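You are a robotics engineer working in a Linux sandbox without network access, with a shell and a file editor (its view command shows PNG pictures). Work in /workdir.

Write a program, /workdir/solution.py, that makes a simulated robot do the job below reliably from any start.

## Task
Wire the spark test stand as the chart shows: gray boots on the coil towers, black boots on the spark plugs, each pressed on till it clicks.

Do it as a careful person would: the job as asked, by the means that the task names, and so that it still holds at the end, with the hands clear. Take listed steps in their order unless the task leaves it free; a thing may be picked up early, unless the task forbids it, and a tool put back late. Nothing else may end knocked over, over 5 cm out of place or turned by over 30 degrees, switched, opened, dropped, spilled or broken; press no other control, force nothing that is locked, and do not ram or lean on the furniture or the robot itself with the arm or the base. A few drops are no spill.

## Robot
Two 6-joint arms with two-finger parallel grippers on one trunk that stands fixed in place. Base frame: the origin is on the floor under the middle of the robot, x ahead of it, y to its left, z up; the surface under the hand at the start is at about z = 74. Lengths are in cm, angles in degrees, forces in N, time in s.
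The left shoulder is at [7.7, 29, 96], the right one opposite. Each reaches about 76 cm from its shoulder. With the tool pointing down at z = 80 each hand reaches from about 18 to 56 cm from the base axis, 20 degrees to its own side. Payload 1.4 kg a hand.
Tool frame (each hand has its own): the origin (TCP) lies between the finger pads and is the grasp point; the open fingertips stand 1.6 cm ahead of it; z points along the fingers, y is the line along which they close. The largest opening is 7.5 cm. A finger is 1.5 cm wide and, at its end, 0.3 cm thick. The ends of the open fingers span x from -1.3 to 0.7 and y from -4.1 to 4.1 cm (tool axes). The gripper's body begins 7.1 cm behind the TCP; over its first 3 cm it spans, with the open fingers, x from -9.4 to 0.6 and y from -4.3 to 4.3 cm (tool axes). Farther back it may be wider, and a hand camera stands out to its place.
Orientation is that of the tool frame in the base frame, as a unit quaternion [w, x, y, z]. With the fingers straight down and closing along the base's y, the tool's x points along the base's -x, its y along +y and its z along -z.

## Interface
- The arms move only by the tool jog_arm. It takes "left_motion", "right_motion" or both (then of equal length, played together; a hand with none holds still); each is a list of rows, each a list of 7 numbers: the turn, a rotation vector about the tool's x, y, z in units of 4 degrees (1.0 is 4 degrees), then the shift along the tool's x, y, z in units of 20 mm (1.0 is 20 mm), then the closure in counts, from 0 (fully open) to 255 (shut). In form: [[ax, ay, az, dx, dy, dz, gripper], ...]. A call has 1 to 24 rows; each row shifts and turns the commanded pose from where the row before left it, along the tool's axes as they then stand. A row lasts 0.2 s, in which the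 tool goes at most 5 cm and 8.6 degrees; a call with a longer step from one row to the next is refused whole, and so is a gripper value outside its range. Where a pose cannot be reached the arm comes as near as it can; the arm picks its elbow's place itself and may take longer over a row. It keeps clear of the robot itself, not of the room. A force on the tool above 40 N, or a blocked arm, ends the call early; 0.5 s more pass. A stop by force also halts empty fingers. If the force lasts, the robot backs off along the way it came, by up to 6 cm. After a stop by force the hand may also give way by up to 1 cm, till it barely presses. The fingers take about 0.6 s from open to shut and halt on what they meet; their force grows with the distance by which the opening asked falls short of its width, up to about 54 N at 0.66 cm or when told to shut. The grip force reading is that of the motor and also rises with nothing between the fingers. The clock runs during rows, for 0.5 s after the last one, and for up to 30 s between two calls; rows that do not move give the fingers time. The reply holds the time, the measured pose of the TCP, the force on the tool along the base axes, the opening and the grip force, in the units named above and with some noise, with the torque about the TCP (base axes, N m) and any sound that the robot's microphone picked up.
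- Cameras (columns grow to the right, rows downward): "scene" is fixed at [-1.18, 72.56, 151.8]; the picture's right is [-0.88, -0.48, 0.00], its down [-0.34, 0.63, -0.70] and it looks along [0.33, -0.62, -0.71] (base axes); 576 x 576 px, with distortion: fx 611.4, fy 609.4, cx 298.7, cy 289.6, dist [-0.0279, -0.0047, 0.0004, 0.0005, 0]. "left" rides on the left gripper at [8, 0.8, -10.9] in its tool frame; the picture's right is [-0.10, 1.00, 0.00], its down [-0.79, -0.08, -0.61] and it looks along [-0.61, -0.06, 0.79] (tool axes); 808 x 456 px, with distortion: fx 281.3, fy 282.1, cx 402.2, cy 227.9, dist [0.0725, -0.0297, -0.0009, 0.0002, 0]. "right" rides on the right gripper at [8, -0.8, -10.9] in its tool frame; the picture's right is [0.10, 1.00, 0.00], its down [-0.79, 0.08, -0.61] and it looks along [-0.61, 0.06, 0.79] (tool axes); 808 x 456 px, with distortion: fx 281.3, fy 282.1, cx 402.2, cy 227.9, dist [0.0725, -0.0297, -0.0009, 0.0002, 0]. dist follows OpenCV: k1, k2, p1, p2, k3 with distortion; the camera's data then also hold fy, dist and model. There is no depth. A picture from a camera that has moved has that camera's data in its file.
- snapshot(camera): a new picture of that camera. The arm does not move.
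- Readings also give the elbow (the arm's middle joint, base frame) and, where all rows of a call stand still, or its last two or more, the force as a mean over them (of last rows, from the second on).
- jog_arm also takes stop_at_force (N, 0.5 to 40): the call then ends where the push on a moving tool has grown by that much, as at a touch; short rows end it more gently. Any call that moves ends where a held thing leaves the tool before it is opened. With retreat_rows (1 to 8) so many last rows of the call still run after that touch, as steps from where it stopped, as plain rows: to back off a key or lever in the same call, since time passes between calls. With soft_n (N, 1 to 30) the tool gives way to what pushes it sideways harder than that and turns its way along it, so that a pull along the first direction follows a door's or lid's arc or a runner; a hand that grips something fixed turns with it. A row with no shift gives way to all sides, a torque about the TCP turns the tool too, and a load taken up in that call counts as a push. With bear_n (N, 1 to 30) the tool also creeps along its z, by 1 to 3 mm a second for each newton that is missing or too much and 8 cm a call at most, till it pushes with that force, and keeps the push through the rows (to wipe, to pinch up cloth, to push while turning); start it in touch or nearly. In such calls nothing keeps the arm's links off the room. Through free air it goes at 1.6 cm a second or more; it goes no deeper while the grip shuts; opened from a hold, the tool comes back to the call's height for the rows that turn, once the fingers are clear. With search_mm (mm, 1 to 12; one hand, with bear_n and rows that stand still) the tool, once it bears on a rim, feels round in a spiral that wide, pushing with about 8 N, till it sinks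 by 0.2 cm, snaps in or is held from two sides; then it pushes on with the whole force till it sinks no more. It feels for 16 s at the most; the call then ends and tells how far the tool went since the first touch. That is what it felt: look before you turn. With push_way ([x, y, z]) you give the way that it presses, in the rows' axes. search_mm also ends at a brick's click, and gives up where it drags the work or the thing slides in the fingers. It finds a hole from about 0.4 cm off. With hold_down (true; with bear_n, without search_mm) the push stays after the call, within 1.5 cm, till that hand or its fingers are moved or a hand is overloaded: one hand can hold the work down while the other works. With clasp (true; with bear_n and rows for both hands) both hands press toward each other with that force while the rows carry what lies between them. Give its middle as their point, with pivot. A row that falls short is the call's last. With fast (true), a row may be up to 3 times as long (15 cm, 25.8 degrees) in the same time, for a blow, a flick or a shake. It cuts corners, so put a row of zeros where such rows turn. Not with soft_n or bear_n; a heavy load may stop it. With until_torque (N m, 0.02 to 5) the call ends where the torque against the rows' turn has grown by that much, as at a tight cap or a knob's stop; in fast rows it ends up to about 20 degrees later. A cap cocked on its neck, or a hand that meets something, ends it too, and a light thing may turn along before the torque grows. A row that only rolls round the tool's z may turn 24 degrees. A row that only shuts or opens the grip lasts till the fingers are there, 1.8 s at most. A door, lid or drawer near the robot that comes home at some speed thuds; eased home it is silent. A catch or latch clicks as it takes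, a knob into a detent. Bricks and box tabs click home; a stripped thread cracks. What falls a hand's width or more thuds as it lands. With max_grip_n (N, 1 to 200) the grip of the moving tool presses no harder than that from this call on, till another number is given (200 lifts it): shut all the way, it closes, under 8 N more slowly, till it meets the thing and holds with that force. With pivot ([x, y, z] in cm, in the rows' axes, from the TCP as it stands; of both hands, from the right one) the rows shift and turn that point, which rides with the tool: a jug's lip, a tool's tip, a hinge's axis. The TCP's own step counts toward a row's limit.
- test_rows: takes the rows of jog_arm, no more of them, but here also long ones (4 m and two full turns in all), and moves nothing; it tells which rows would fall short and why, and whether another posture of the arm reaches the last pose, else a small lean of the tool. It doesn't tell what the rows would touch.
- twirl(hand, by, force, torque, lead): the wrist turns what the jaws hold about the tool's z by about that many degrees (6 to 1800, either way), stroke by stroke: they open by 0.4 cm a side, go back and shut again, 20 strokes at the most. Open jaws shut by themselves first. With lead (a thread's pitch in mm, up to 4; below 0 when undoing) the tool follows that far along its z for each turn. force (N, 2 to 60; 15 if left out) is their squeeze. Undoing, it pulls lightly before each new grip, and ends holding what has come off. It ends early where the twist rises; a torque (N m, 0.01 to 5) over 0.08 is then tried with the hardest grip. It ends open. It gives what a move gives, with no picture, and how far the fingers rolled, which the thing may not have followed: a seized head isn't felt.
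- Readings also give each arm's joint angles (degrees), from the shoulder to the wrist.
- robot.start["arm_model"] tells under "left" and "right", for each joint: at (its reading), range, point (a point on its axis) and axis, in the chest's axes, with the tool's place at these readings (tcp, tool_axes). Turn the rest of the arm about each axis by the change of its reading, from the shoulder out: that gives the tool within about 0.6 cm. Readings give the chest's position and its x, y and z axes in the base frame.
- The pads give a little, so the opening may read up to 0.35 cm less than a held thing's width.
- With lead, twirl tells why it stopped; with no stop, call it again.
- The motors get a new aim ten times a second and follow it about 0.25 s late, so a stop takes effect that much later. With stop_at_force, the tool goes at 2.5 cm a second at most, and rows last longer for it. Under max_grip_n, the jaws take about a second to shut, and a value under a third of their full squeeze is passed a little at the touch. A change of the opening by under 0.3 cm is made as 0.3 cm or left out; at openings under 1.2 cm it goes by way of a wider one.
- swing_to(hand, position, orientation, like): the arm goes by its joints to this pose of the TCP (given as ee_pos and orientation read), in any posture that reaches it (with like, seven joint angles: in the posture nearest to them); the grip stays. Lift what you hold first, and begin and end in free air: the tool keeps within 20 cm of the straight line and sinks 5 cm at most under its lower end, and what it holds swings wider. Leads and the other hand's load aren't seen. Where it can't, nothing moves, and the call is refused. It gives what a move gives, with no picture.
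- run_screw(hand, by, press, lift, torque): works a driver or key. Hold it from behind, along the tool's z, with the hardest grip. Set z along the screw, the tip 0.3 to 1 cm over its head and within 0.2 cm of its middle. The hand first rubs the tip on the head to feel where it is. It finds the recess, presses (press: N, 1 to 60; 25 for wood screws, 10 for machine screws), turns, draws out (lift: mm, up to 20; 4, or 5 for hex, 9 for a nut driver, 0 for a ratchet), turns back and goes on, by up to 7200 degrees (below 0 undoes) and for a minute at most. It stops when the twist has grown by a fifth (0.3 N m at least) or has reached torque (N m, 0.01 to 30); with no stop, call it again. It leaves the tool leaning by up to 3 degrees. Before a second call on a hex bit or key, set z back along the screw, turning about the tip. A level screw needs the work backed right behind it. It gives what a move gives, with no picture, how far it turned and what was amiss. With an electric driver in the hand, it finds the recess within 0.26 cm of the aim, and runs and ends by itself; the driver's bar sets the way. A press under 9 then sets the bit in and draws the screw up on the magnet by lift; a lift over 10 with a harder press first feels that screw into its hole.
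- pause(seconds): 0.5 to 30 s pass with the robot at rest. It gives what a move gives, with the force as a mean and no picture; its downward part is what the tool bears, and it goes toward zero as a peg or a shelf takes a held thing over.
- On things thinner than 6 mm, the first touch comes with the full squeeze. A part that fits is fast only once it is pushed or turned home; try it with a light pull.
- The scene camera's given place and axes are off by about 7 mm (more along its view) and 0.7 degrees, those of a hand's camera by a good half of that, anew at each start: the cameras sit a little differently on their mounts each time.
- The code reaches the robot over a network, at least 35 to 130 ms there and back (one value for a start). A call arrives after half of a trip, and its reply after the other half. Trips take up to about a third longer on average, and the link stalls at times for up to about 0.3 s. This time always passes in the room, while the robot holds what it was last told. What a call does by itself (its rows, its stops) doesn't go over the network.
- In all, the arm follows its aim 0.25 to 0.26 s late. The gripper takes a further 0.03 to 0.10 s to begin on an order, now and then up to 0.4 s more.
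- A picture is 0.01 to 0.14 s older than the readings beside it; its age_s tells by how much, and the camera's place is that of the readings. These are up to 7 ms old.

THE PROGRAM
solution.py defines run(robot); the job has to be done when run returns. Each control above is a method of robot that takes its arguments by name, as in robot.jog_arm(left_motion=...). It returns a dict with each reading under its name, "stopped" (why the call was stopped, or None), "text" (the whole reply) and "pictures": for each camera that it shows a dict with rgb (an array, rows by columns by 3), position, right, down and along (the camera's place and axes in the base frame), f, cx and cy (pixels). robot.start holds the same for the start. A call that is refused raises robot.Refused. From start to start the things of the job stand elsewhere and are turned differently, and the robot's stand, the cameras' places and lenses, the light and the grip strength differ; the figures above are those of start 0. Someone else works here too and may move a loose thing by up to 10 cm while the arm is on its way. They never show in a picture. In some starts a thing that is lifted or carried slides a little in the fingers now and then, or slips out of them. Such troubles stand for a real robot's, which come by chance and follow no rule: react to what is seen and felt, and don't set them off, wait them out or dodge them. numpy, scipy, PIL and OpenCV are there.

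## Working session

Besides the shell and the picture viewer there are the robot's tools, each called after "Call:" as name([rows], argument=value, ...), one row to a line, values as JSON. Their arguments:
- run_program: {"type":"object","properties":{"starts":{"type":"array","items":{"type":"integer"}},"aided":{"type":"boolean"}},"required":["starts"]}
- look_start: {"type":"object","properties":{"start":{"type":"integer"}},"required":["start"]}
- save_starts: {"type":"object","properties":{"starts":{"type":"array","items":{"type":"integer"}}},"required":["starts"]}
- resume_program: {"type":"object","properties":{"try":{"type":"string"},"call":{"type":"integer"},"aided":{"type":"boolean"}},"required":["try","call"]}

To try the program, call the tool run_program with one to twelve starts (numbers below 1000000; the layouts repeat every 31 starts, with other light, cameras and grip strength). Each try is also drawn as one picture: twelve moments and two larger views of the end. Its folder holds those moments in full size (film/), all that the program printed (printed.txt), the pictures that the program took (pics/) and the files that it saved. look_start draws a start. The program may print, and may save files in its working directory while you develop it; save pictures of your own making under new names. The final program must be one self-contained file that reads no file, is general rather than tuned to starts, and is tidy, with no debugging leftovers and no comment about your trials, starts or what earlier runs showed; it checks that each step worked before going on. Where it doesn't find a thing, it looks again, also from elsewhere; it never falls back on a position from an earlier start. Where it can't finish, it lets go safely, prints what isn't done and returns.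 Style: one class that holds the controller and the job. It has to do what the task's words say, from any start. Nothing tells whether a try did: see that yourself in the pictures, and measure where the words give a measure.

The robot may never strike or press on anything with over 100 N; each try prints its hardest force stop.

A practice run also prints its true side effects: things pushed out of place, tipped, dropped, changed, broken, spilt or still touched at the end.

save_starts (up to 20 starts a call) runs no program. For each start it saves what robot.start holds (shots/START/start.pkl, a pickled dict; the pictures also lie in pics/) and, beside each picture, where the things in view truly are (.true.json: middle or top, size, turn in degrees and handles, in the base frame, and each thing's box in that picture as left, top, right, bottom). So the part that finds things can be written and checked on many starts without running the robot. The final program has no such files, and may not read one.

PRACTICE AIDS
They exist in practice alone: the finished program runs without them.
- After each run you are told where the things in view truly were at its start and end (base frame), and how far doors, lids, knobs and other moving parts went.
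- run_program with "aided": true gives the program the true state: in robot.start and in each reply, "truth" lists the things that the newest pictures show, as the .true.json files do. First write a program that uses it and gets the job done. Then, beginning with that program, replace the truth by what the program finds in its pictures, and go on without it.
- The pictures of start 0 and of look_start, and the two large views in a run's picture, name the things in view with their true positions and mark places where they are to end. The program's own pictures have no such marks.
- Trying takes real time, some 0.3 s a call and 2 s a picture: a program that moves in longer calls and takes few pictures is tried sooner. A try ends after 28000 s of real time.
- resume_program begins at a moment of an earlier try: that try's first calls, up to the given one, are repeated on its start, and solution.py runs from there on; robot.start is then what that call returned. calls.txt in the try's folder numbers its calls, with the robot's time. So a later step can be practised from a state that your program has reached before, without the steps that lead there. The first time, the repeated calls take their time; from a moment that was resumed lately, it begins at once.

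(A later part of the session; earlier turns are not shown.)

```bash
cd /workdir && ls && wc -l src/*.py && cat src/a_head.py src/c_arm.py src/h_space.py
```

```text
dev
mk.sh
old
pics
runs
shots
solution.py
src
start0
    59 src/a_head.py
   259 src/b_vision.py
    84 src/c_arm.py
    65 src/d_hand.py
   109 src/e_stand.py
   258 src/f_boots.py
   107 src/f_cables.py
    61 src/g_calib.py
   170 src/h_space.py
   790 src/j_job.py
  1962 total
import itertools
from contextlib import suppress
from copy import copy
from types import SimpleNamespace

import cv2
import numpy as np
from scipy.ndimage import minimum_filter
from scipy.spatial import KDTree
from scipy.spatial.transform import Rotation

cv2.setNumThreads(1)
X, Y, Z = np.eye(3)
TABLE = 74.0


# ---------------------------------------------------------------- geometry

def unit(v):
    v = np.asarray(v, float)
    return v / np.maximum(np.linalg.norm(v, axis=-1, keepdims=True), 1e-12)


def turn(vector):
    """Rotation matrix of a rotation vector in radians."""
    return cv2.Rodrigues(np.asarray(vector, float))[0]


def turn_of(matrix):
    return Rotation.from_matrix(matrix).as_rotvec()


def frame(rotation=np.eye(3), origin=(0, 0, 0)):
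    pose = np.tile(np.eye(4), np.broadcast_shapes(np.shape(rotation)[:-2], np.shape(origin)[:-1]) + (1, 1))
    pose[..., :3, :3], pose[..., :3, 3] = rotation, origin
    return pose


def inverse(pose):
    return frame(pose[:3, :3].T, -pose[:3, :3].T @ pose[:3, 3])


def apply(pose, points):
    return np.asarray(points, float) @ pose[:3, :3].T + pose[:3, 3]


def nudge(step):
    """Small motion: rotation vector, then shift."""
    return frame(turn(step[:3]), step[3:6])


def step_of(pose):
    return np.r_[turn_of(pose[:3, :3]), pose[:3, 3]]


def across(axis):
    """Two unit vectors square to an axis; the first one is level."""
    first = unit(np.cross(Z if abs(axis[2]) < 0.99 else X, axis))
    return first, np.cross(axis, first)


# --------------------------------------------------------------- kinematics

HANDS = {"left": 1, "right": -1}
DOWN = np.diag([-1.0, 1.0, -1.0])
BASE = np.array([6.0, 30.0, 96.0])
WRIST = np.array([-4.42, 0.0, -16.62])
SHOULDER, UPPER_ARM, FOREARM, LINK, CROOK = 2.0, 26.4, 25.22, 7.4, np.radians(13.76)
STIFFNESS = 100 * np.array([400, 600, 600, 24, 15, 10.0])  # N cm per rad
LIMITS = np.radians([[-148, 173], [-88, 118], [2, 175], [-88, 85], [2, 178], [-118, 118]])


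def about(axis, angles):
    """Rotation matrices about a coordinate axis (0, 1 or 2), for any array of angles."""
    angles = np.asarray(angles, float)
    i, j = (axis + 1) % 3, (axis + 2) % 3
    matrices = np.zeros(angles.shape + (3, 3))
    matrices[..., axis, axis] = 1
    matrices[..., i, i] = matrices[..., j, j] = np.cos(angles)
    matrices[..., j, i], matrices[..., i, j] = np.sin(angles), -np.sin(angles)
    return matrices


def attitude(yaw=0.0, pitch=0.0, roll=0.0):
    """Tool axes: fingers down, tipped ahead by pitch, leant about the heading by roll (degrees)."""
    return about(2, np.radians(yaw)) @ about(0, np.radians(roll)) @ about(1, -np.radians(pitch)) @ DOWN


def mirrored(hand, poses):
    """The right arm is the mirror image of the left one."""
    flip = np.array([1, HANDS[hand], 1, 1])
    return poses * flip * flip[:, None]


def joints_for(hand, poses, errors=0.0):
    """Joint readings for tool poses, and how far (rad) they stay from a limit; negative out of reach."""
    poses = mirrored(hand, poses)
    wrist = poses[..., :3, 3] + poses[..., :3, :3] @ WRIST - BASE
    azimuth = np.arctan2(wrist[..., 1], wrist[..., 0])
    local = about(2, -azimuth) @ poses[..., :3, :3] @ DOWN
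    dip = np.arctan2(local[..., 0, 2], local[..., 2, 2])
    out = np.hypot(wrist[..., 0], wrist[..., 1]) - SHOULDER + LINK * np.sin(dip)
    up = wrist[..., 2] + LINK * np.cos(dip)
    cosine = (out ** 2 + up ** 2 - UPPER_ARM ** 2 - FOREARM ** 2) / (2 * UPPER_ARM * FOREARM)
    bend = np.arccos(np.clip(cosine, -1, 1))
    lift = np.arctan2(out, up) - np.arctan2(FOREARM * np.sin(bend), UPPER_ARM + FOREARM * np.cos(bend))
    joints = np.stack([-azimuth, lift, bend + CROOK, np.pi + dip - lift - bend - CROOK,
                       np.arccos(np.clip(local[..., 1, 2], -1, 1)),
                       np.arctan2(local[..., 1, 0], local[..., 1, 1])], axis=-1) - errors
    room = np.minimum(joints - LIMITS[:, 0], LIMITS[:, 1] - joints).min(axis=-1)
    return joints, np.minimum(room, 3 * (0.97 - cosine))


def chain(hand, joints):
    """Tool pose for joint angles, with each joint's axis and a point on it."""
    heading = about(2, -joints[0])
    slopes = np.cumsum(joints[1:4]) - [0, CROOK, 0]
    links = np.array([UPPER_ARM, FOREARM, LINK])[:, None] * np.stack([np.sin(slopes), 0 * slopes, np.cos(slopes)], 1)
    knees = BASE + np.cumsum(np.vstack([SHOULDER * X, links]), axis=0) @ heading.T
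    dipped = heading @ about(1, slopes[2] - np.pi)
    leant = dipped @ about(0, joints[4] - np.pi / 2)
    axes = leant @ about(2, joints[5]) @ DOWN
    flip = np.array([1, HANDS[hand], 1])
    spins = np.array([-Z, heading[:, 1], heading[:, 1], heading[:, 1], dipped[:, 0], leant[:, 2]])
    return (mirrored(hand, frame(axes, knees[3] - axes @ WRIST)), spins * flip * HANDS[hand],
            np.vstack([BASE, knees, knees[3]]) * flip)


def yielding(hand, joints, point, force):
    """How far the soft joints must be commanded beyond their angles to exert a force at a point."""
    _, spins, origins = chain(hand, joints)
    return np.cross(spins, point - origins) @ force / STIFFNESS


def joint_path(hand, stops, stride):
    """Joint angles from stop to stop, in steps that shift the tool by a stride at most."""
    path = []
    for start, end in zip(stops, stops[1:]):
        poses = [chain(hand, joints)[0] for joints in np.linspace(start, end, 9)]
        turns, shifts = 8 * np.linalg.norm([step_of(inverse(a) @ b).reshape(2, 3) for a, b in zip(poses, poses[1:])],
                                           axis=2).max(axis=0)
        path += list(np.linspace(start, end, int(max(shifts / stride, turns / 0.12, abs(end - start).max() / 0.11)) + 2)[1:])
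    return path


# --------------------------------------------------------------- clearance
# Obstacles are balls (x, y, z, radius) in the stand's frame.

HEIGHTS = np.array([-1.4, 0.0, 1.4, 3.3, 4.5, 5.2, 6.0, 10.2, 10.3])  # above the TCP
FRONTS = np.array([0.75, 2.0, 3.15, 4.85, 6.3, 8.1, 9.7, 9.8, 7.6])  # how far the hand reaches ahead there
THICKNESS = np.array([0.25, 0.5, 0.75, 1.55, 2.1, 2.4, 2.45, 2.45, 1.5])
CAMERA_BOX = np.array([8.85, 0.8, -12.0]) + np.array(list(itertools.product((-1.25, 1.25), repeat=3))) @ np.array(
    [[-0.79, -0.08, -0.61], [-0.1, 1.0, 0.0], [-0.61, -0.06, 0.79]])
PLATFORM = np.array([[-20.0, -42.0, 81.0], [16.0, 42.0, 86.0]])


def row_of_balls(start, end, radius):
    count = int(np.linalg.norm(np.subtract(end, start)) / 0.8) + 2
    return np.c_[np.linspace(start, end, count), np.full(count, radius)]


def stand_balls():
    rows = [((x, -15.4, z), (x, 15.4, z), 0.35) for x, z in ((2.77, 5.25), (2.77, 2.5), (6.37, 5.25))]
    rows += [((x, -16.5, z), (x, 16.5, z), 0.5) for x in (10.95, 11.95) for z in (9.3, 11.3)]
    rows += [((0.0, -19.2, 0.3), (0.0, 19.2, 0.3), 0.3)]
    for side in (1, -1):
        rows += [((0, side * y, 0.3), (12.6, side * y, 0.3), 0.3) for y in (17.5, 19.2)]
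        rows += [((2.77, side * 15.4, z), (6.37, side * 15.4, z), 0.35) for z in (2.5, 5.25)]
        rows += [((11.45, side * 15, 1), (11.45, side * 15, 8.8), 1.15)]
        rows += [((x, side * 18.1, 0.4), (x, side * 18.1, 0.5), 0.75) for x in (1.1, 11.3)]
    for y in COLUMNS:
        rows += [((0.55, y, TOWER_Z), (2, y, TOWER_Z), 0.62), ((6.2, y, PLUG_Z), (6.3, y, PLUG_Z), 0.3),
                 ((6.9, y, PLUG_Z), (8, y, PLUG_Z), 0.47), ((8.7, y, PLUG_Z), (10, y, PLUG_Z), 0.7)]
    return np.vstack([row_of_balls(*row) for row in rows])


def chart_balls(pose):
    face = on_chart(*np.meshgrid(np.linspace(-19.5, 19.5, 14), np.arange(1.5, 30, 3))) + [1.5, 0, -1]
    centres = apply(pose, np.vstack([face, list(itertools.product((5, 8, 11, 14), (-19.5, 19.5), [0]))]))
    return np.c_[centres, np.full(len(centres), 2.0)]


def boot_balls(boot, cable=3.0):
    """Balls that fill a boot and a piece of its cable."""
    stations = np.r_[np.arange(-cable, 0, 0.7), np.linspace(0.3, length_of(boot.kind) - 0.7, 6)]
    return np.c_[along(boot, stations), np.interp(stations, *PROFILE[boot.kind].T, left=CABLE)]


def cable_balls(view, boot):
    """Balls for the cables that the view shows on the table around a boot."""
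    spots = at_height(view, np.argwhere(view.red & ~view.hidden)[:, ::-1], CABLE)
    spots = np.unique(np.rint(3 * spots[np.linalg.norm(spots - along(boot, 2.5), axis=1) < 4]), axis=0) / 3
    return np.c_[spots[:, :2], np.tile([0.5, 0.12], (len(spots), 1))]


def ball_clearance(poses, gap, balls):
    """For each tool pose, about how far the hand stays from the nearest ball."""
    if len(poses) > 400:
        return np.concatenate([ball_clearance(part, gap, balls) for part in np.array_split(poses, 4)])
    middle = poses[:, :3, 3].mean(axis=0)
    balls = balls[np.linalg.norm(balls[:, :3] - middle, axis=1) < 19 + np.abs(poses[:, :3, 3] - middle).max()]
    if not len(balls):
        return np.full(len(poses), 9.0)
    local = ((balls[None, :, :3] - poses[:, None, :3, 3]) @ poses[:, :3, :3]).astype(np.float32)
    back, aside, height = local[..., 0], np.abs(local[..., 1]), -local[..., 2]
    outer = np.maximum(gap / 2 + np.interp(height, HEIGHTS, THICKNESS), 4.3 * (height > 6.7) * (height < 10.3))
    hand = np.maximum.reduce([0.72 * (-back - np.interp(height, HEIGHTS, FRONTS)), back - FINGER_BACK, aside - outer,
                              HEIGHTS[0] - height, np.minimum(gap / 2 - aside, 6.7 - height)])
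    camera = np.maximum.reduce([np.abs(back - 5.3) - 5.3, aside - 2.2, np.abs(height - 12) - 2])
    return (np.minimum(hand, camera) - balls[:, 3]).min(axis=1)


def hand_corners(poses, hand, gap):
    """The hand's outermost corners at each tool pose, the camera's first."""
    corners = np.vstack([CAMERA_BOX * [1, HANDS[hand], 1], finger_corners(gap, 1).reshape(-1, 3),
                         finger_corners(gap, -1).reshape(-1, 3),
                         list(itertools.product((-9.8, 0.7), (-4.3, 4.3), (-7.1, -10.1))), [(4, 0, -10), (2, 0, -14)],
                         list(itertools.product((-8.5, 0), (-4, 4), (-19, -26)))])
    return corners @ np.swapaxes(poses[:, :3, :3], 1, 2) + poses[:, None, :3, 3]


def platform_clearance(corners):
    """For each set of corners in the base frame, its distance from the robot's own platform."""
    return np.maximum(PLATFORM[0] - corners, corners - PLATFORM[1]).max(axis=2).min(axis=1)


def shortfall(values, wanted):
    return np.maximum(1 - values / wanted, 0) ** 2


# ------------------------------------------------------------------- grips

OPENING = {"gray": 3.2, "black": 2.9, "cable": 2.1}
STATION = {"gray": 2.7, "black": 3.3}  # where the pads best hold a boot
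SEATED = {"gray": 1.75, "black": 2.2}  # how deep a post goes into a boot that has clicked
LEANS = np.radians([0, 7, -7, 14, -14, 22, -22, 32, -32])
ROLLS = frame(about(0, LEANS))
SIDESTEPS = np.array([0, 0.25, -0.25, 0.5, -0.5])


def grip_choices(kind, either_way):
    """Tool poses in a boot's frame, and how much each is disliked."""
    yaw, pitch, shift, depth = np.array(list(itertools.product(
        (0, 180)[:1 + either_way], (-10, -4, 1, 5, 9, 13, 17, 22, 27, 32, 38, 45),
        (-0.6, -0.3, 0, 0.3 if kind == "gray" else -0.9), (0.7, 1.0)))).T
    axes = attitude(yaw, pitch)
    pads = np.stack([np.full_like(depth, -0.2), 0 * depth, depth], axis=1)
    origins = (STATION[kind] + shift)[:, None] * X - (axes @ pads[:, :, None])[..., 0]
    return frame(axes, origins), yaw / 400 + 0.1 * ((pitch - 17) / 20) ** 2 + 0.4 * shift ** 2 + 1.2 * (depth - 0.7) ** 2


def pinch_choices(lead):
    """Tool poses that pinch a lead's cable near its bend, the points pinched, and how much each is disliked."""
    node, yaw, swing, pitch, lean = np.array(list(itertools.product(
        range(9, 42, 2), (0, 180), (0, 22, -22), (0, 12, 24, 36, 48), (0, 5, -5, 10, -10)))).T
    ways = unit(lead.points[node + 2] - lead.points[node - 2])
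    axes = attitude(np.degrees(np.arctan2(ways[:, 1], ways[:, 0])) + yaw + swing, pitch, lean)
    straight = np.linalg.norm(lead.points[node + 3] - lead.points[node - 3], axis=1) / (6 * STEP)
    dislike = (((node - 25) / 18) ** 2 + 3 * (1 - straight) + 2 * ways[:, 2] ** 4
               + (swing / 30) ** 2 + (pitch / 70) ** 2 + (lean / 30) ** 2)
    return frame(axes, lead.points[node] - 0.3 * axes[..., 2]), node, dislike


def off_table(poses, gap, height):
    """Tool poses, each raised as far as it takes to keep the fingertips at a height."""
    tips = np.vstack([finger_corners(gap, side)[0] for side in (1, -1)])
    lowest = (poses[..., 2, :3] @ tips.T).min(axis=-1) + poses[..., 2, 3]
    return frame(origin=np.multiply.outer(np.maximum(height - lowest, 0), Z)) @ poses


def boot_pose(middle, heading):
    """The pose of a level boot, from where its middle is."""
    return frame(about(2, heading), middle) @ frame(origin=-2.1 * X)


def heading_of(boot):
    return np.arctan2(boot.pose[1, 0], boot.pose[0, 0])


def side_of(post):
    return 1 if tip_of(post)[1] > 0 else -1


def hand_at(y):
    return "left" if y > 0 else "right"


def kind_of(post):
    return "gray" if post in TOWERS else "black"


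def tip_of(post):
    if post in TOWERS:
        return np.array([0, COLUMNS[TOWERS.index(post)], TOWER_Z])
    return np.array([PLUG_X, COLUMNS[PLUGS.index(post)], PLUG_Z])


def boot_on(post, depth, spread=(3, 2, 0.3, 0.1, 0.15)):
    return boot_at(kind_of(post), tip_of(post) + (depth - length_of(kind_of(post))) * X, X, spread)


def levelled(boot):
    """A boot's pose, rolled so that its y is level."""
    return frame(np.column_stack([boot.pose[:3, 0], *across(boot.pose[:3, 0])]), boot.pose[:3, 3])


def lifted(poses, lean_axes, height):
    return frame(poses[..., :3, :3], poses[..., :3, 3] + height * lean_axes[..., :3, 2])


def gripped(boot):
    """A boot in the tool's frame, as the fingers centre it between them."""
    return boot_at(boot.kind, boot.pose[:3, 3] * [1, 0, 1], unit(boot.pose[:3, 0] * [1, 0, 1]), np.ones(5))
```

```bash
cd /workdir && cat src/j_job.py
```

```text
# --------------------------------------------------------------------- job

WIRING = {"A": "3", "B": "2", "C": "1", "D": "6", "E": "4", "F": "7", "G": "8", "H": "5"}

# Each lead with the posts that its boots go to in turn. The towers are filled from the middle out. The hand can't
# get to a tower under a black boot, so some black boots wait on another plug, unclicked.
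MOVES = "D:D3 E:E4 F:F5 G:G6 H:H G:8 F:7 D:6 H:5 C:C3 B:B2 A:A C:1 A:3"
HUNG = {"gray": 1.7, "black": 1.9}
PARKED = np.radians([-58, 5, 92, 80, 90, 0])
STAND_OFF = 1.3  # how far before a post a boot is brought to its height
ABOVE_ALL = 14.5
HANGING = 24.0  # held this high by one boot, a lead hangs clear of the table
TOUCH = 20.0  # the force at which a hand that comes down stops
AWKWARD, BLOCKED = 1.2, 5.0  # costs of a plan: from here on it is avoided, and from there on never tried
SIDE_VIEWS = ((-4, 25, -90), (16, 25, -90), (14, 39, -90), (-4, 39, -90))  # x, y and heading, on the left
WIDER_VIEWS = ((-8, 6, 0), (-10, 22, -60), (-8, 48, -70), (10, 50, -70), (26, 34, -70))
BLACK_VIEWS = ((((0, 0), (3, -60)), (1,), 0.45),  # shifts and headings, heights to search at, least merit
               (((-7, -40), (7, 20)), (1, 3.5, 6), 0.45), (((-3, -90), (-9, 20)), (1, 3.5, 6), 0.1))
DRAWS = ((-2.5, 0, 0), (-4, 0, 0), (-4, 3, 0), (-4, -3, 0), (-1, 4, 0), (-1, -4, 0), (-6, 0, 0))
TRIM_LIMIT = np.radians([1, 1, 1.2, 3.5, 3.5, 3.5])


class SparkStandWirer:
    """Wires the stand lead by lead. All poses are in the stand's frame; a step that fails raises RuntimeError."""

    def __init__(self, robot):
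        self.robot, self.reply = robot, robot.start
        self.model, self.fixed, self.chart = stand_model(), stand_balls(), chart_balls(frame(origin=28 * X))
        self.errors, self.covariance, self.sightings = ERROR_MEAN.copy(), np.diag(ERROR_SPREAD ** 2), []
        self.aim = {hand: self.reading(hand) for hand in HANDS}
        self.nominal = {hand: inverse(self.aim[hand]) @ view_of(robot.start["pictures"][hand]).pose for hand in HANDS}
        self.mount = dict(self.nominal)
        self.offset = {hand: np.zeros(6) for hand in HANDS}  # true joint angles less read ones, as last seen
        self.trim = {hand: np.zeros(6) for hand in HANDS}  # commanded joint angles less those reached
        self.counts = dict.fromkeys(HANDS, 0)
        self.adrift = set()  # hands whose commanded pose is known only roughly, since they were stopped
        self.hand = "left"
        self.held = None  # the boot in the fingers, in the tool's frame
        self.places, self.depths = {}, {}  # the post that each (lead, kind) is on; how deep on each post
        self.loose, self.cables = [], np.zeros((0, 4))  # boots and bits of cable on the table, as last seen
        self.lying, self.spurned = [], []  # the leads that were left on the table; where picks have failed
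        self.trail = []  # the way that the held boot has come
        self.clicked = False

    # ---- arm control

    def reading(self, hand):
        axes = Rotation.from_quat(np.roll(self.reply[hand + "_orientation"], -1)).as_matrix()
        return frame(axes, self.reply[hand + "_ee_pos"])

    def gap(self):
        return self.reply[self.hand + "_finger_gap"]

    def joints(self):
        return joints_for(self.hand, self.reading(self.hand))[0]

    def joints_at(self, pose):
        return joints_for(self.hand, stand_pose(self.errors) @ pose, self.offset[self.hand])[0]

    def pose_at(self, joints):
        return inverse(stand_pose(self.errors)) @ chain(self.hand, joints + self.offset[self.hand])[0]

    def tool(self):
        return self.pose_at(self.joints())

    def jog(self, rows, **options):
        """Play rows of turns and shifts; returns whether they ran through."""
        hand = self.hand
        for first in range(0, len(rows), 24):
            motion = [[*map(float, row), self.counts[hand]] for row in rows[first:first + 24]]
            self.reply = self.robot.jog_arm(**{hand + "_motion": motion}, **options)
            self.clicked |= "snap" in self.reply["text"]
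            if self.reply["stopped"] or "out of reach" in self.reply["text"]:
                self.aim[hand], self.trim[hand] = self.reading(hand), np.zeros(6)
                self.adrift.add(hand)
                return False
        return True

    def anchor(self):
        """Give the commanded pose outright, so that it is known exactly again."""
        hand, aim = self.hand, self.aim[self.hand]
        with suppress(self.robot.Refused):
            self.reply = self.robot.swing_to(
                hand=hand, position=aim[:3, 3].tolist(), like=self.reply[hand + "_joint angles"],
                orientation=np.roll(Rotation.from_matrix(aim[:3, :3]).as_quat(), 1).tolist())
            self.adrift.remove(hand)

    def drive(self, stops, stride=1.5, **options):
        """Command the arm through these joint angles."""
        hand, rows = self.hand, []
        for joints in joint_path(hand, [joints_for(hand, self.aim[hand])[0], *stops], stride):
            pose = chain(hand, np.clip(joints, *LIMITS.T))[0]
            rows.append(step_of(inverse(self.aim[hand]) @ pose) / np.repeat([np.radians(4), 2], 3))
            self.aim[hand] = pose
        return self.jog(rows + [np.zeros(6)], **options)

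    def reach(self, goal, tolerance=0.15, tries=3, **options):
        """Bring the tool to a pose nearby, making up for the joints' sag and friction."""
        target, trim = self.joints_at(goal), self.trim
        for _ in range(tries):
            if not self.drive([target + trim[self.hand]], **options):
                return False
            miss = step_of(inverse(goal) @ self.tool())
            if np.linalg.norm(miss[3:]) < tolerance and np.linalg.norm(miss[:3]) < 0.03:
                break
            trim[self.hand] = np.clip(trim[self.hand] + 0.8 * (target - self.joints()), -TRIM_LIMIT, TRIM_LIMIT)
        return np.linalg.norm(miss[3:]) < 0.6

    def raised(self, pose, height):
        """Joint angles for a pose lifted by so much, and drawn toward the shoulder if the reach needs it."""
        hand, based = self.hand, stand_pose(self.errors) @ frame(origin=height * Z) @ pose
        inward = unit((BASE * [1, HANDS[hand], 1] - based[:3, 3]) * [1, 1, 0])
        pulls = np.r_[0:25, -1:-12:-1] * (height > 0)
        joints, room = joints_for(hand, frame(origin=np.outer(pulls, inward)) @ based, self.offset[hand])
        return np.clip(joints[(np.minimum(room, 0.12) - 0.002 * abs(pulls)).argmax()], *(LIMITS + [0.05, -0.05]).T)

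    def travel(self, goal, floor=ABOVE_ALL):
        """Go to a pose by the lowest clear way that keeps the tool above a floor."""
        hand = self.hand
        self.offset[hand] = joint_errors(self.errors, hand).copy()
        ends, balls, routes = (self.tool(), goal), self.obstacles(), []
        for rise in (0, 3, 6, 10, 15):
            stops = [self.raised(end, max(floor - end[2, 3], 0) + rise) for end in ends]
            poses = np.array([self.pose_at(joints) for joints in joint_path(hand, stops, 2.5)])
            low = np.maximum(floor - 1 - poses[:, 2, 3], 0)
            routes.append(((self.strain(hand, poses, self.gap(), balls, 1.5) + low).max() + 0.03 * rise, stops))
        self.follow([*min(routes, key=lambda route: route[0])[1], self.joints_at(goal)])
        if hand in self.adrift and not self.held:
            self.anchor()

    def follow(self, stops):
        """Go through these joint angles in free air."""
        self.trail += [self.joints(), *stops]
        self.trim[self.hand] *= 0.3
        if not self.drive([joints + self.trim[self.hand] for joints in stops], 2.5 if self.held else 4.5):
            raise RuntimeError("the arm was stopped on its way")

    def use(self, hand):
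        """Work with this hand; the other one is parked first."""
        if hand != self.hand:
            self.park()
            self.hand = hand

    def park(self):
        self.travel(self.pose_at(PARKED))

    def open_to(self, gap):
        counts = round(255 * (1 - gap / 7.5))
        if counts != self.counts[self.hand]:
            self.counts[self.hand] = counts
            self.jog([np.zeros(6)])

    # ---- seeing

    def picture(self):
        return view_of(self.robot.snapshot(camera=self.hand)["pictures"][self.hand])

    def look(self, view=None, gap=None, place=True):
        """A picture from the hand, placed on the stand; this also refines what is known of the arm's errors."""
        hand, view, mount = self.hand, view or self.picture(), self.mount[self.hand]
        joints = joints_for(hand, view.pose @ inverse(self.nominal[hand]))[0]
        view.pose = mount
        view.hidden = grown(hand_mask(view, gap or self.gap()), 1)
        in_hand = covered(view, [boot_hull(self.held)] if self.held else [])
        view.pose = expected = self.pose_at(joints) @ mount
        if not place:
            return view
        boots = covered(view, [boot_hull(boot) for boot in self.mounted()])
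        jacobian = camera_pose(self.errors, hand, joints, mount)[1]
        information = register(view, self.model, grown(view.hidden | view.red | in_hand | boots, 3), expected,
                               jacobian @ self.covariance @ jacobian.T + UNMODELLED,
                               widely=sum(seen.hand == hand for seen in self.sightings) < 6)
        if information is not None:
            self.sightings = [seen for seen in self.sightings[-70:]
                              if seen.hand != hand or np.abs(seen.joints - joints).max() > 0.08]
            self.sightings.append(SimpleNamespace(
                hand=hand, joints=joints, mount=mount, pose=view.pose,
                weight=information @ np.linalg.inv(4 * np.eye(6) + UNMODELLED @ information)))
            self.errors, self.covariance = calibrate(self.errors, self.sightings)
            self.offset[hand] = joints_for(hand, stand_pose(self.errors) @ view.pose @ inverse(mount))[0] - joints
        return view

    def find_the_stand(self):
        """Find the stand roughly, from the hand that sees it best."""
        for attempt in range(4):
            found = []
            for self.hand in HANDS:
                if attempt:
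                    self.drive([np.radians([30 - 12 * attempt, 12, 85, 95 - 12 * attempt, 90, 20 * attempt - 30])], 4.5)
                view = self.picture() if attempt else view_of(self.robot.start["pictures"][self.hand])
                pose, view.pose = view.pose, self.nominal[self.hand]
                blocked, view.pose = grown(hand_mask(view, self.gap()), 6) | view.red, pose
                found.append((*find_stand(view, self.model, blocked), self.hand))
            found.sort(key=lambda result: -result[1])
            stand, match, _ = found[0]
            if match > 0.65:
                self.errors[12:] = *stand[:3, 3], turn_of(stand[:3, :3])[2]
                self.covariance[12:, 12:] = np.diag([1, 1, 0.01, 0.003])
                return [hand for *_, hand in found]
        raise RuntimeError("the stand wasn't found")

    def calibrate_hands(self):
        """Find each camera on its hand and each hand on the stand."""
        hands = self.find_the_stand()
        for self.hand in hands:
            first, gap = self.picture(), self.gap()
            self.travel(self.viewpoint([2, 21 * HANDS[self.hand], 0], -20 * HANDS[self.hand], 30), 22)
            self.open_to(OPENING["gray"])
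            shots = [(first, gap), (self.picture(), self.gap())]
            self.mount[self.hand] = find_mount([(copy(view), gap) for view, gap in shots], self.nominal[self.hand])[0]
            for view, gap in shots:
                self.look(view, gap)
            self.park()

    def viewpoint(self, target, heading, distance):
        """A tool pose from which the hand's camera has a target well in view, looking about along a heading."""
        swing, pitch, lean, extra = np.array(list(itertools.product(
            range(-60, 61, 15), range(-10, 41, 10), (0, 15, -15), (-4, 0, 4)))).T
        axes = attitude(heading + swing, pitch, lean)
        eye = self.mount[self.hand][:3, 3] + (distance + extra)[:, None] * unit([-0.33, 0, 1])
        poses = frame(axes, target - (axes @ eye[:, :, None])[..., 0])
        dislike = (swing / 60) ** 2 + ((pitch - 5) / 50) ** 2 + (lean / 40) ** 2 + (extra / 10) ** 2
        return poses[(self.strain(self.hand, poses, 3.5, self.obstacles(), 2.5) * 3 + dislike).argmin()]

    def survey(self, spots, heights=(1.0,)):
        """Look at each (place, heading, distance) and note the loose boots at these heights; returns the views."""
        views, boots = [], []
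        for place, heading, distance in spots:
            self.travel(self.viewpoint(place, heading, distance))
            view = self.look(place=abs(place[1]) < 35)
            view.hidden |= grown(covered(view, [boot_hull(boot) for boot in self.mounted()]), 4)
            views.append(view)
            boots += [boot for height in heights for boot in loose_boots(view, distance + 14, height)]
        self.loose = distinct([triangulated(boot, views) for boot in distinct(boots)])
        self.cables = np.zeros((0, 4))
        return views

    def mounted(self, but=None):
        return [boot_on(post, depth) for post, depth in self.depths.items() if post != but]

    # ---- planning

    def obstacles(self, but=None):
        """Balls for the chart, the stand and the boots on it, less one post and its boot."""
        balls = self.fixed
        if but:
            balls = balls[(np.linalg.norm(balls[:, 1:3] - tip_of(but)[1:], axis=1) > 0.01)]
        return np.vstack([balls, self.chart] + [boot_balls(boot) for boot in self.mounted(but)])

    def strain(self, hand, poses, gap, balls, margin=0.6):
        """How near each tool pose comes to the arm's limits or to a collision: 0 is well clear, 2 or more touches."""
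        shape, poses = poses.shape[:-2], poses.reshape(-1, 4, 4)
        based = stand_pose(self.errors) @ poses
        joints, room = joints_for(hand, based, joint_errors(self.errors, hand))
        read = based @ inverse(based[room.argmax()]) @ chain(hand, joints[room.argmax()])[0]
        platform = np.minimum(*(platform_clearance(hand_corners(frame(axes[:, :3, :3], read[:, :3, 3]), hand, gap))
                                for axes in (based, read)))
        heights = hand_corners(poses, hand, gap)[..., 2]
        return 2 * (shortfall(room, 0.14) + shortfall(platform - 0.1, margin)
                    + shortfall(ball_clearance(poses, gap, balls), margin)
                    + shortfall(heights.min(axis=1), margin / 2) + shortfall(heights[:, :8].min(axis=1), 3)).reshape(shape)

    def post_strain(self, hand, post, grips):
        """For each lean and grip: the strain of putting a boot on a post, or taking it off."""
        kind, balls = kind_of(post), self.obstacles(post)
        width = 2 * PROFILE[kind][-1, 1] - 0.1
        on, off = (boot_on(post, d).pose @ ROLLS[:, None] @ grips for d in (SEATED[kind] + 0.2, -STAND_OFF))
< truncated lines 270-500 >
...([1] if lift else [0.3, 0.65, 1])])
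        outlines = lead.points[::4] @ np.swapaxes(moves[..., :3, :3], -1, -2) + moves[..., None, :3, 3]
        balls, retaken = self.obstacles(), moves[-1] @ lie @ frame(attitude(0, 15), [2.3, 0, 1])
        cost = (self.strain(self.hand, moves[-2:] @ tool, 0.6, balls, 1.5).sum(axis=0)
                + np.minimum(self.strain(self.hand, retaken, 3.2, balls, 2.5), 4)
                + self.crowding(outlines, []).mean(axis=0) + (1 + 2 * lift) * self.crowding(outlines[-1], self.lying)
                + 2 * shortfall(41 - abs(retaken[:, 1, 3]), 8) + (1 + unit(shifts) @ lie[:3, 0]) * (not lift)
                + 0.02 * np.linalg.norm(shifts, axis=1) + 0.2 * abs(options[:, 2]))
        way = moves[:, cost.argmin()] @ tool
        if lift:
            ahead = (moves[-1, cost.argmin()] @ lie_of(lead))[:3, 0]
            self.travel(frame(origin=8 * ahead + 17 * Z) @ way[-1], HANGING)
            way = frame(origin=[2 * ahead + 7 * Z, 0 * Z]) @ way[-1]
        self.follow([self.joints_at(pose) for pose in (*way, frame(origin=-1.5 * Z) @ way[-1])])
        self.release()

    def draw(self, boot, plan):
        """Shift a loose boot a little, by the cable just behind it."""
        self.use(plan.hand)
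        self.pinch(boot, plan)
        self.drive([self.joints_at(frame(origin=plan.shift - Z) @ self.tool())])
        self.release()

    def pull_off(self, source, post):
        """Take the boot off a post."""
        if source in TOWERS:
            self.use(hand_at(side_of(source)))
        plan = self.approach(boot_on(source, self.depths[source]), source, post)
        self.reach(levelled(self.see_on(source)) @ plan.roll @ plan.grip)
        self.grip(self.see_on(source))
        if self.slide(source, boot_on(source, 0).pose @ plan.roll, -0.7, 38) > 0:
            self.held = None
            raise RuntimeError("the boot wouldn't come off")
        self.forget(source)
        self.trail = [self.joints()]

    def check_held(self, post):
        """Look, and see how the boot lies in the fingers now, and that it can go on a post like that."""
        view = self.look()
        view.pose = self.mount[self.hand]
        seen = self.gap() > 0.7 and fit_held(view, self.held, self.gap())
        if not seen:
            raise RuntimeError("the boot has slipped")
        self.held = seen
        if self.post_strain(self.hand, post, self.grip_now()[None]).min() > 2 * BLOCKED:
            raise RuntimeError("the boot has turned in the fingers")

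    def grip_now(self):
        return inverse(levelled(self.held) @ frame(about(0, np.pi)))

    def mouth(self, post):
        """Where the held boot's mouth is from a post's tip."""
        return apply(self.tool(), along(self.held, length_of(self.held.kind))) - tip_of(post)

    def slide(self, post, rolled, depth, most):
        """Push or pull the held boot along a post to a depth, with a force that grows while it sticks."""
        hand, force, at = self.hand, 1.0, self.mouth(post)[0]
        way = np.sign(depth - at)
        self.clicked = False
        while way * (depth - at) > 0 and force < (most if at > 0.45 or way < 0 else 9) and not (self.clicked and way > 0):
            goal = frame(origin=(at + 0.35 * way) * X) @ rolled @ self.grip_now()
            target = self.joints_at(goal)
            point = apply(stand_pose(self.errors), tip_of(post))
            push = yielding(hand, target, point, way * force * stand_pose(self.errors)[:3, 0])
            if not self.drive([target + self.trim[hand] + push]):
                break
            gained = way * (self.mouth(post)[0] - at)
            at += way * gained
            force = max(force + (max(1.6, 0.2 * force) if gained < 0.2 else min(4 * (0.4 - gained), 0.8)), 0)
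            level = frame(origin=(way * gained - 0.35 * way) * X) @ goal
            self.trim[hand] = np.clip(self.trim[hand] + 0.4 * (self.joints_at(level) - self.joints()),
                                      -TRIM_LIMIT, TRIM_LIMIT)
        self.drive([self.joints()])
        return self.mouth(post)[0]

    def way_in(self, post):
        """Tool poses that bring a hanging lead down before a tower, slewed so that it misses the robot's platform."""
        side, room, y = side_of(post), self.errors[12] - PLATFORM[1, 0], tip_of(post)[1]
        if room < 17.5:  # the lead's bend has to swing in under the platform
            slew, y, low = 1.3, y + 8 * side, TOWER_Z + 0.3
            stops = [(slew, -6, y, HANGING), (slew, -6, y, low), (0, -5, y, low)]
        else:
            slew, y = np.arccos(min((room - 6.5) / 16.5, 1)), y + 4 * side
            stops = [(slew, -6, y, HANGING), (slew, -6, y, 9)]
        return [boot_pose(place, -side * angle) @ self.grip_now()
                for angle, *place in [(max(slew, 1.0), -6, 26 * side, HANGING), *stops]]

    def lay_down(self, side, roll=0.0):
        """Lay the held lead on a free spot; rolled far enough, it comes to lie on its other side."""
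        spots = np.array(list(itertools.product(range(-7, 18, 2), side * np.arange(22, 39, 4), -side * np.radians([90, 70, 110, 45]))))
        poses, grip = boot_pose(np.c_[spots[:, :2], np.full(len(spots), 3 if roll else 1.6)], spots[:, 2]), self.grip_now()
        outline = np.array([(x, y * side, 0, 1) for x in range(-16, 6, 2) for y in (-2, 1.5, 5)])
        low = poses @ frame(about(0, roll)) @ grip
        high = frame(origin=(HANGING - 3 - grip[2, 3] / 2) * Z + (11 if roll else 2) * side * poses[:, :3, 1]) @ low
        retaken = poses @ frame(attitude(0, 15), [2, 0, 1])
        strain = sum(self.strain(self.hand, ends, 3.2, self.obstacles(), 1.0) for ends in (low, high, retaken))
        best = (strain + self.crowding(outline @ np.swapaxes(poses, 1, 2), self.lying)
                + 0.01 * np.hypot(spots[:, 0] + 3, abs(spots[:, 1]) - 26)).argmin()
        self.travel(high[best], HANGING - 2)
        self.follow([self.joints_at(pose) for pose in (frame(origin=-7 * Z) @ high[best], low[best])])
        self.release()

    def release(self):
        """Open the fingers and draw the hand back."""
        self.held = None
        self.open_to(3.2)
        self.reach(self.tool() @ frame(origin=-2.5 * Z), 1)
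        self.reach(frame(origin=3 * Z) @ self.tool(), 1)

    def line_up(self, post, rolled, shift):
        """Bring the held boot's mouth just before a post's tip, so much above it; returns whether it is there."""
        self.reach(frame(origin=-STAND_OFF * X) @ rolled @ self.grip_now(), 0.3, 2)
        for _ in range(3):
            if not self.reply["stopped"]:
                self.reach(frame(origin=-0.6 * X) @ rolled @ self.grip_now(), 0.1, 4)
            if self.reply["stopped"]:
                raise RuntimeError("the hand met something before the post")
            self.check_held(post)
            miss = np.linalg.norm(self.mouth(post)[1:] - [0, shift])
            if miss < 0.17:
                break
        return miss < 0.35

    def put(self, post, home):
        """Carry the held boot to a post and press it on: till it clicks, or only so far that it hangs there."""
        kind = self.held.kind
        roll = ROLLS[self.post_strain(self.hand, post, self.grip_now()[None]).argmin()]
        rolled = boot_on(post, 0).pose @ roll
        before = frame(origin=-STAND_OFF * X) @ rolled @ self.grip_now()
        if kind == "black":
            self.travel(lifted(before, rolled, 3))
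        else:
            self.travel(before, 0)
        self.check_held(post)
        for shift in (0, 0.2, -0.2, 0.4, -0.4):
            shifted = frame(origin=shift * Z) @ rolled
            if not self.line_up(post, shifted, shift):
                self.trim[self.hand] *= 0
                continue
            reached = self.slide(post, shifted, 3.2 if home else HUNG[kind], 48 if home else 17)
            if self.clicked or (not home and reached > 0.8):
                self.depths[post] = SEATED[kind] if self.clicked else reached
                break
            self.slide(post, shifted, -0.5, 25)
        else:
            raise RuntimeError("the boot wouldn't go on")
        self.held = None
        self.open_to(OPENING[kind])
        self.reach(lifted(self.tool(), rolled, 5), 1)

    # ---- the job

    def fetch(self, post):
        """Bring a loose lead before a tower. One that lies awkwardly or upside down is first laid down anew."""
        side = side_of(post)
        for patience in (5, 4, 3, 2, 1, 0):
            lead = self.find_lead(post)
            upside_down = patience > 1 and "gray" in lead.boots and wing_of(lead) != side
            caught = patience > 1 and any(beneath(lead, other) > 0.4 for other in self.lying)
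            if not (upside_down or caught) and self.bother(lead, post) < AWKWARD + 2 * (patience < 2):
                self.pick_up(lead.boots["gray"], post)
                first, *rest = self.way_in(post)
                self.travel(first, HANGING)
                return self.follow([self.joints_at(pose) for pose in rest])
            pinch = self.plan_pinch(lead)
            if self.bother(lead, None) + 3 * caught > pinch.cost + (AWKWARD if upside_down else 0.4):
                self.tow(lead, pinch, caught)
            else:
                self.pick_up(lead.boots["gray"], None, -0.35 * side * upside_down)
                self.lay_down(side, 1.3 * side * upside_down)
        raise RuntimeError("no lead could be laid ready")

    def take_black(self, lead, post):
        """Pick up the black boot of a lead that is on its tower. If it lies awkwardly, it is first drawn aside."""
        def trouble(draw):
            flat = SimpleNamespace(kind="black", pose=boot_pose(along(boot, 2.1) * [1, 1, 0] + draw.shift + 0.88 * Z, heading_of(boot)))
            others = np.vstack([other.points for other in self.lying] + [99 * X])
            return (self.plan(flat, None, post).cost + 0.06 * np.linalg.norm(draw.shift) + 0.5 * draw.cost
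                    + 2 * shortfall(apart(along(flat, np.arange(-3.0, 6)), others).min(), 2.5))

        for patience in (2, 1, 0):
            boot = self.find_black(lead)
            self.loose = [other for other in self.loose if other is not boot]
            cost = self.plan(boot, None, post).cost + 1.5 * is_propped(boot)
            if cost < AWKWARD or not patience:
                break
            draw = min((self.plan_draw(boot, shift) for shift in DRAWS), key=trouble)
            if draw.cost > BLOCKED or trouble(draw) > cost - 0.2:
                break
            self.draw(boot, draw)
        self.pick_up(boot, post)

    def move(self, lead, post):
        """Bring one of a lead's boots to a post."""
        kind, source = kind_of(post), self.places.get((lead, kind_of(post)))
        if post in self.depths and post != source:
            raise RuntimeError("another boot is still on that post")
        if source:
            self.pull_off(source, post)
        elif kind == "black" and (lead, "gray") in self.places:
            self.take_black(lead, post)
        elif kind == "gray" and (lead, "black") not in self.places:
            self.fetch(post)
        else:
            raise RuntimeError("the gray boot isn't on its tower")
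        try:
            self.put(post, post in (lead, WIRING[lead]))
        except RuntimeError:
            if source and self.gap() > 0.7:
                self.put(source, False)
                self.places[lead, kind] = source
            raise
        self.places[lead, kind] = post
        self.see_on(post)

    def take_off(self, lead):
        """Lay a lead that is on the stand by one boot only back on the table."""
        posts = [post for (name, _), post in self.places.items() if name == lead]
        if len(posts) == 1:
            self.pull_off(posts[0], None)
            self.follow([self.joints_at(pose) for pose in self.way_in(posts[0])[::-1]])
            self.lay_down(side_of(lead))

    def let_go(self):
        """Put what the hand holds back where it came from, and lift the hand clear."""
        if self.held and self.gap() > 0.12:
            self.drive([joints + self.trim[self.hand] for joints in self.trail[::-1]], 2.5)
        self.release()

    def attempt(self, tries, step, *arguments):
        """Try a step so many times at most; returns whether it worked."""
        for _ in range(tries):
            try:
                step(*arguments)
                return True
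            except (RuntimeError, self.robot.Refused) as trouble:
                print(f"{' '.join((step.__name__, *arguments))}: {trouble}")
                self.let_go()
        return False

    def wire(self, lead, posts):
        """Take a lead's boots to these posts in turn. A fresh lead that gives trouble is begun again."""
        done = 0
        for _ in range(3):
            while done < len(posts) and self.attempt(2, self.move, lead, posts[done]):
                done += 1
            if done == len(posts):
                return
            if done == 1 and posts[0] in TOWERS:
                self.attempt(2, self.take_off, lead)
                done = int((lead, "gray") in self.places)

    def inspect(self):
        """Look along the stand, and note how deep each boot sits or that it is gone."""
        sights = {post: [] for post in self.depths}
        for y in (-12, -6, 0, 6, 12):
            self.use(hand_at(self.errors[13] + y))
            self.travel(self.viewpoint([1, y, 6], 0, 21), 17)
            view = self.look()
            for post in sights:
                if abs(tip_of(post)[1] - y) < 9:
                    expected = boot_on(post, self.depths[post])
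                    boot = fit_boot(view, expected)
                    depth = along(boot, length_of(boot.kind))[0] - tip_of(post)[0]
                    sights[post].append((boot.merit, depth, view.share > 0 and post_is_bare(view, expected)))
        for post, seen in sights.items():
            merit, depth, _ = max(seen)
            if merit > 0.7:
                self.depths[post] = depth
            elif all(bare for *_, bare in seen):
                self.forget(post)

    def undone(self):
        """Each lead and post where the boot isn't home."""
        return [(lead, post) for lead, plug in WIRING.items() for post in (lead, plug)
                if self.places.get((lead, kind_of(post))) != post or self.depths[post] < SEATED[kind_of(post)] - 0.4]

    def run(self):
        if self.attempt(2, self.calibrate_hands):
            for lead, posts in (entry.split(":") for entry in MOVES.split()):
                self.wire(lead, posts)
            self.attempt(2, self.inspect)
            for lead, post in self.undone():
                self.attempt(2, self.move, lead, post)
            self.attempt(3, self.park)
        missing = ", ".join(f"the {kind_of(post)} boot of lead {lead} on {post}" for lead, post in self.undone())
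        print(f"Not done: {missing}." if missing else "All leads are wired.")


def run(robot):
    SparkStandWirer(robot).run()
```

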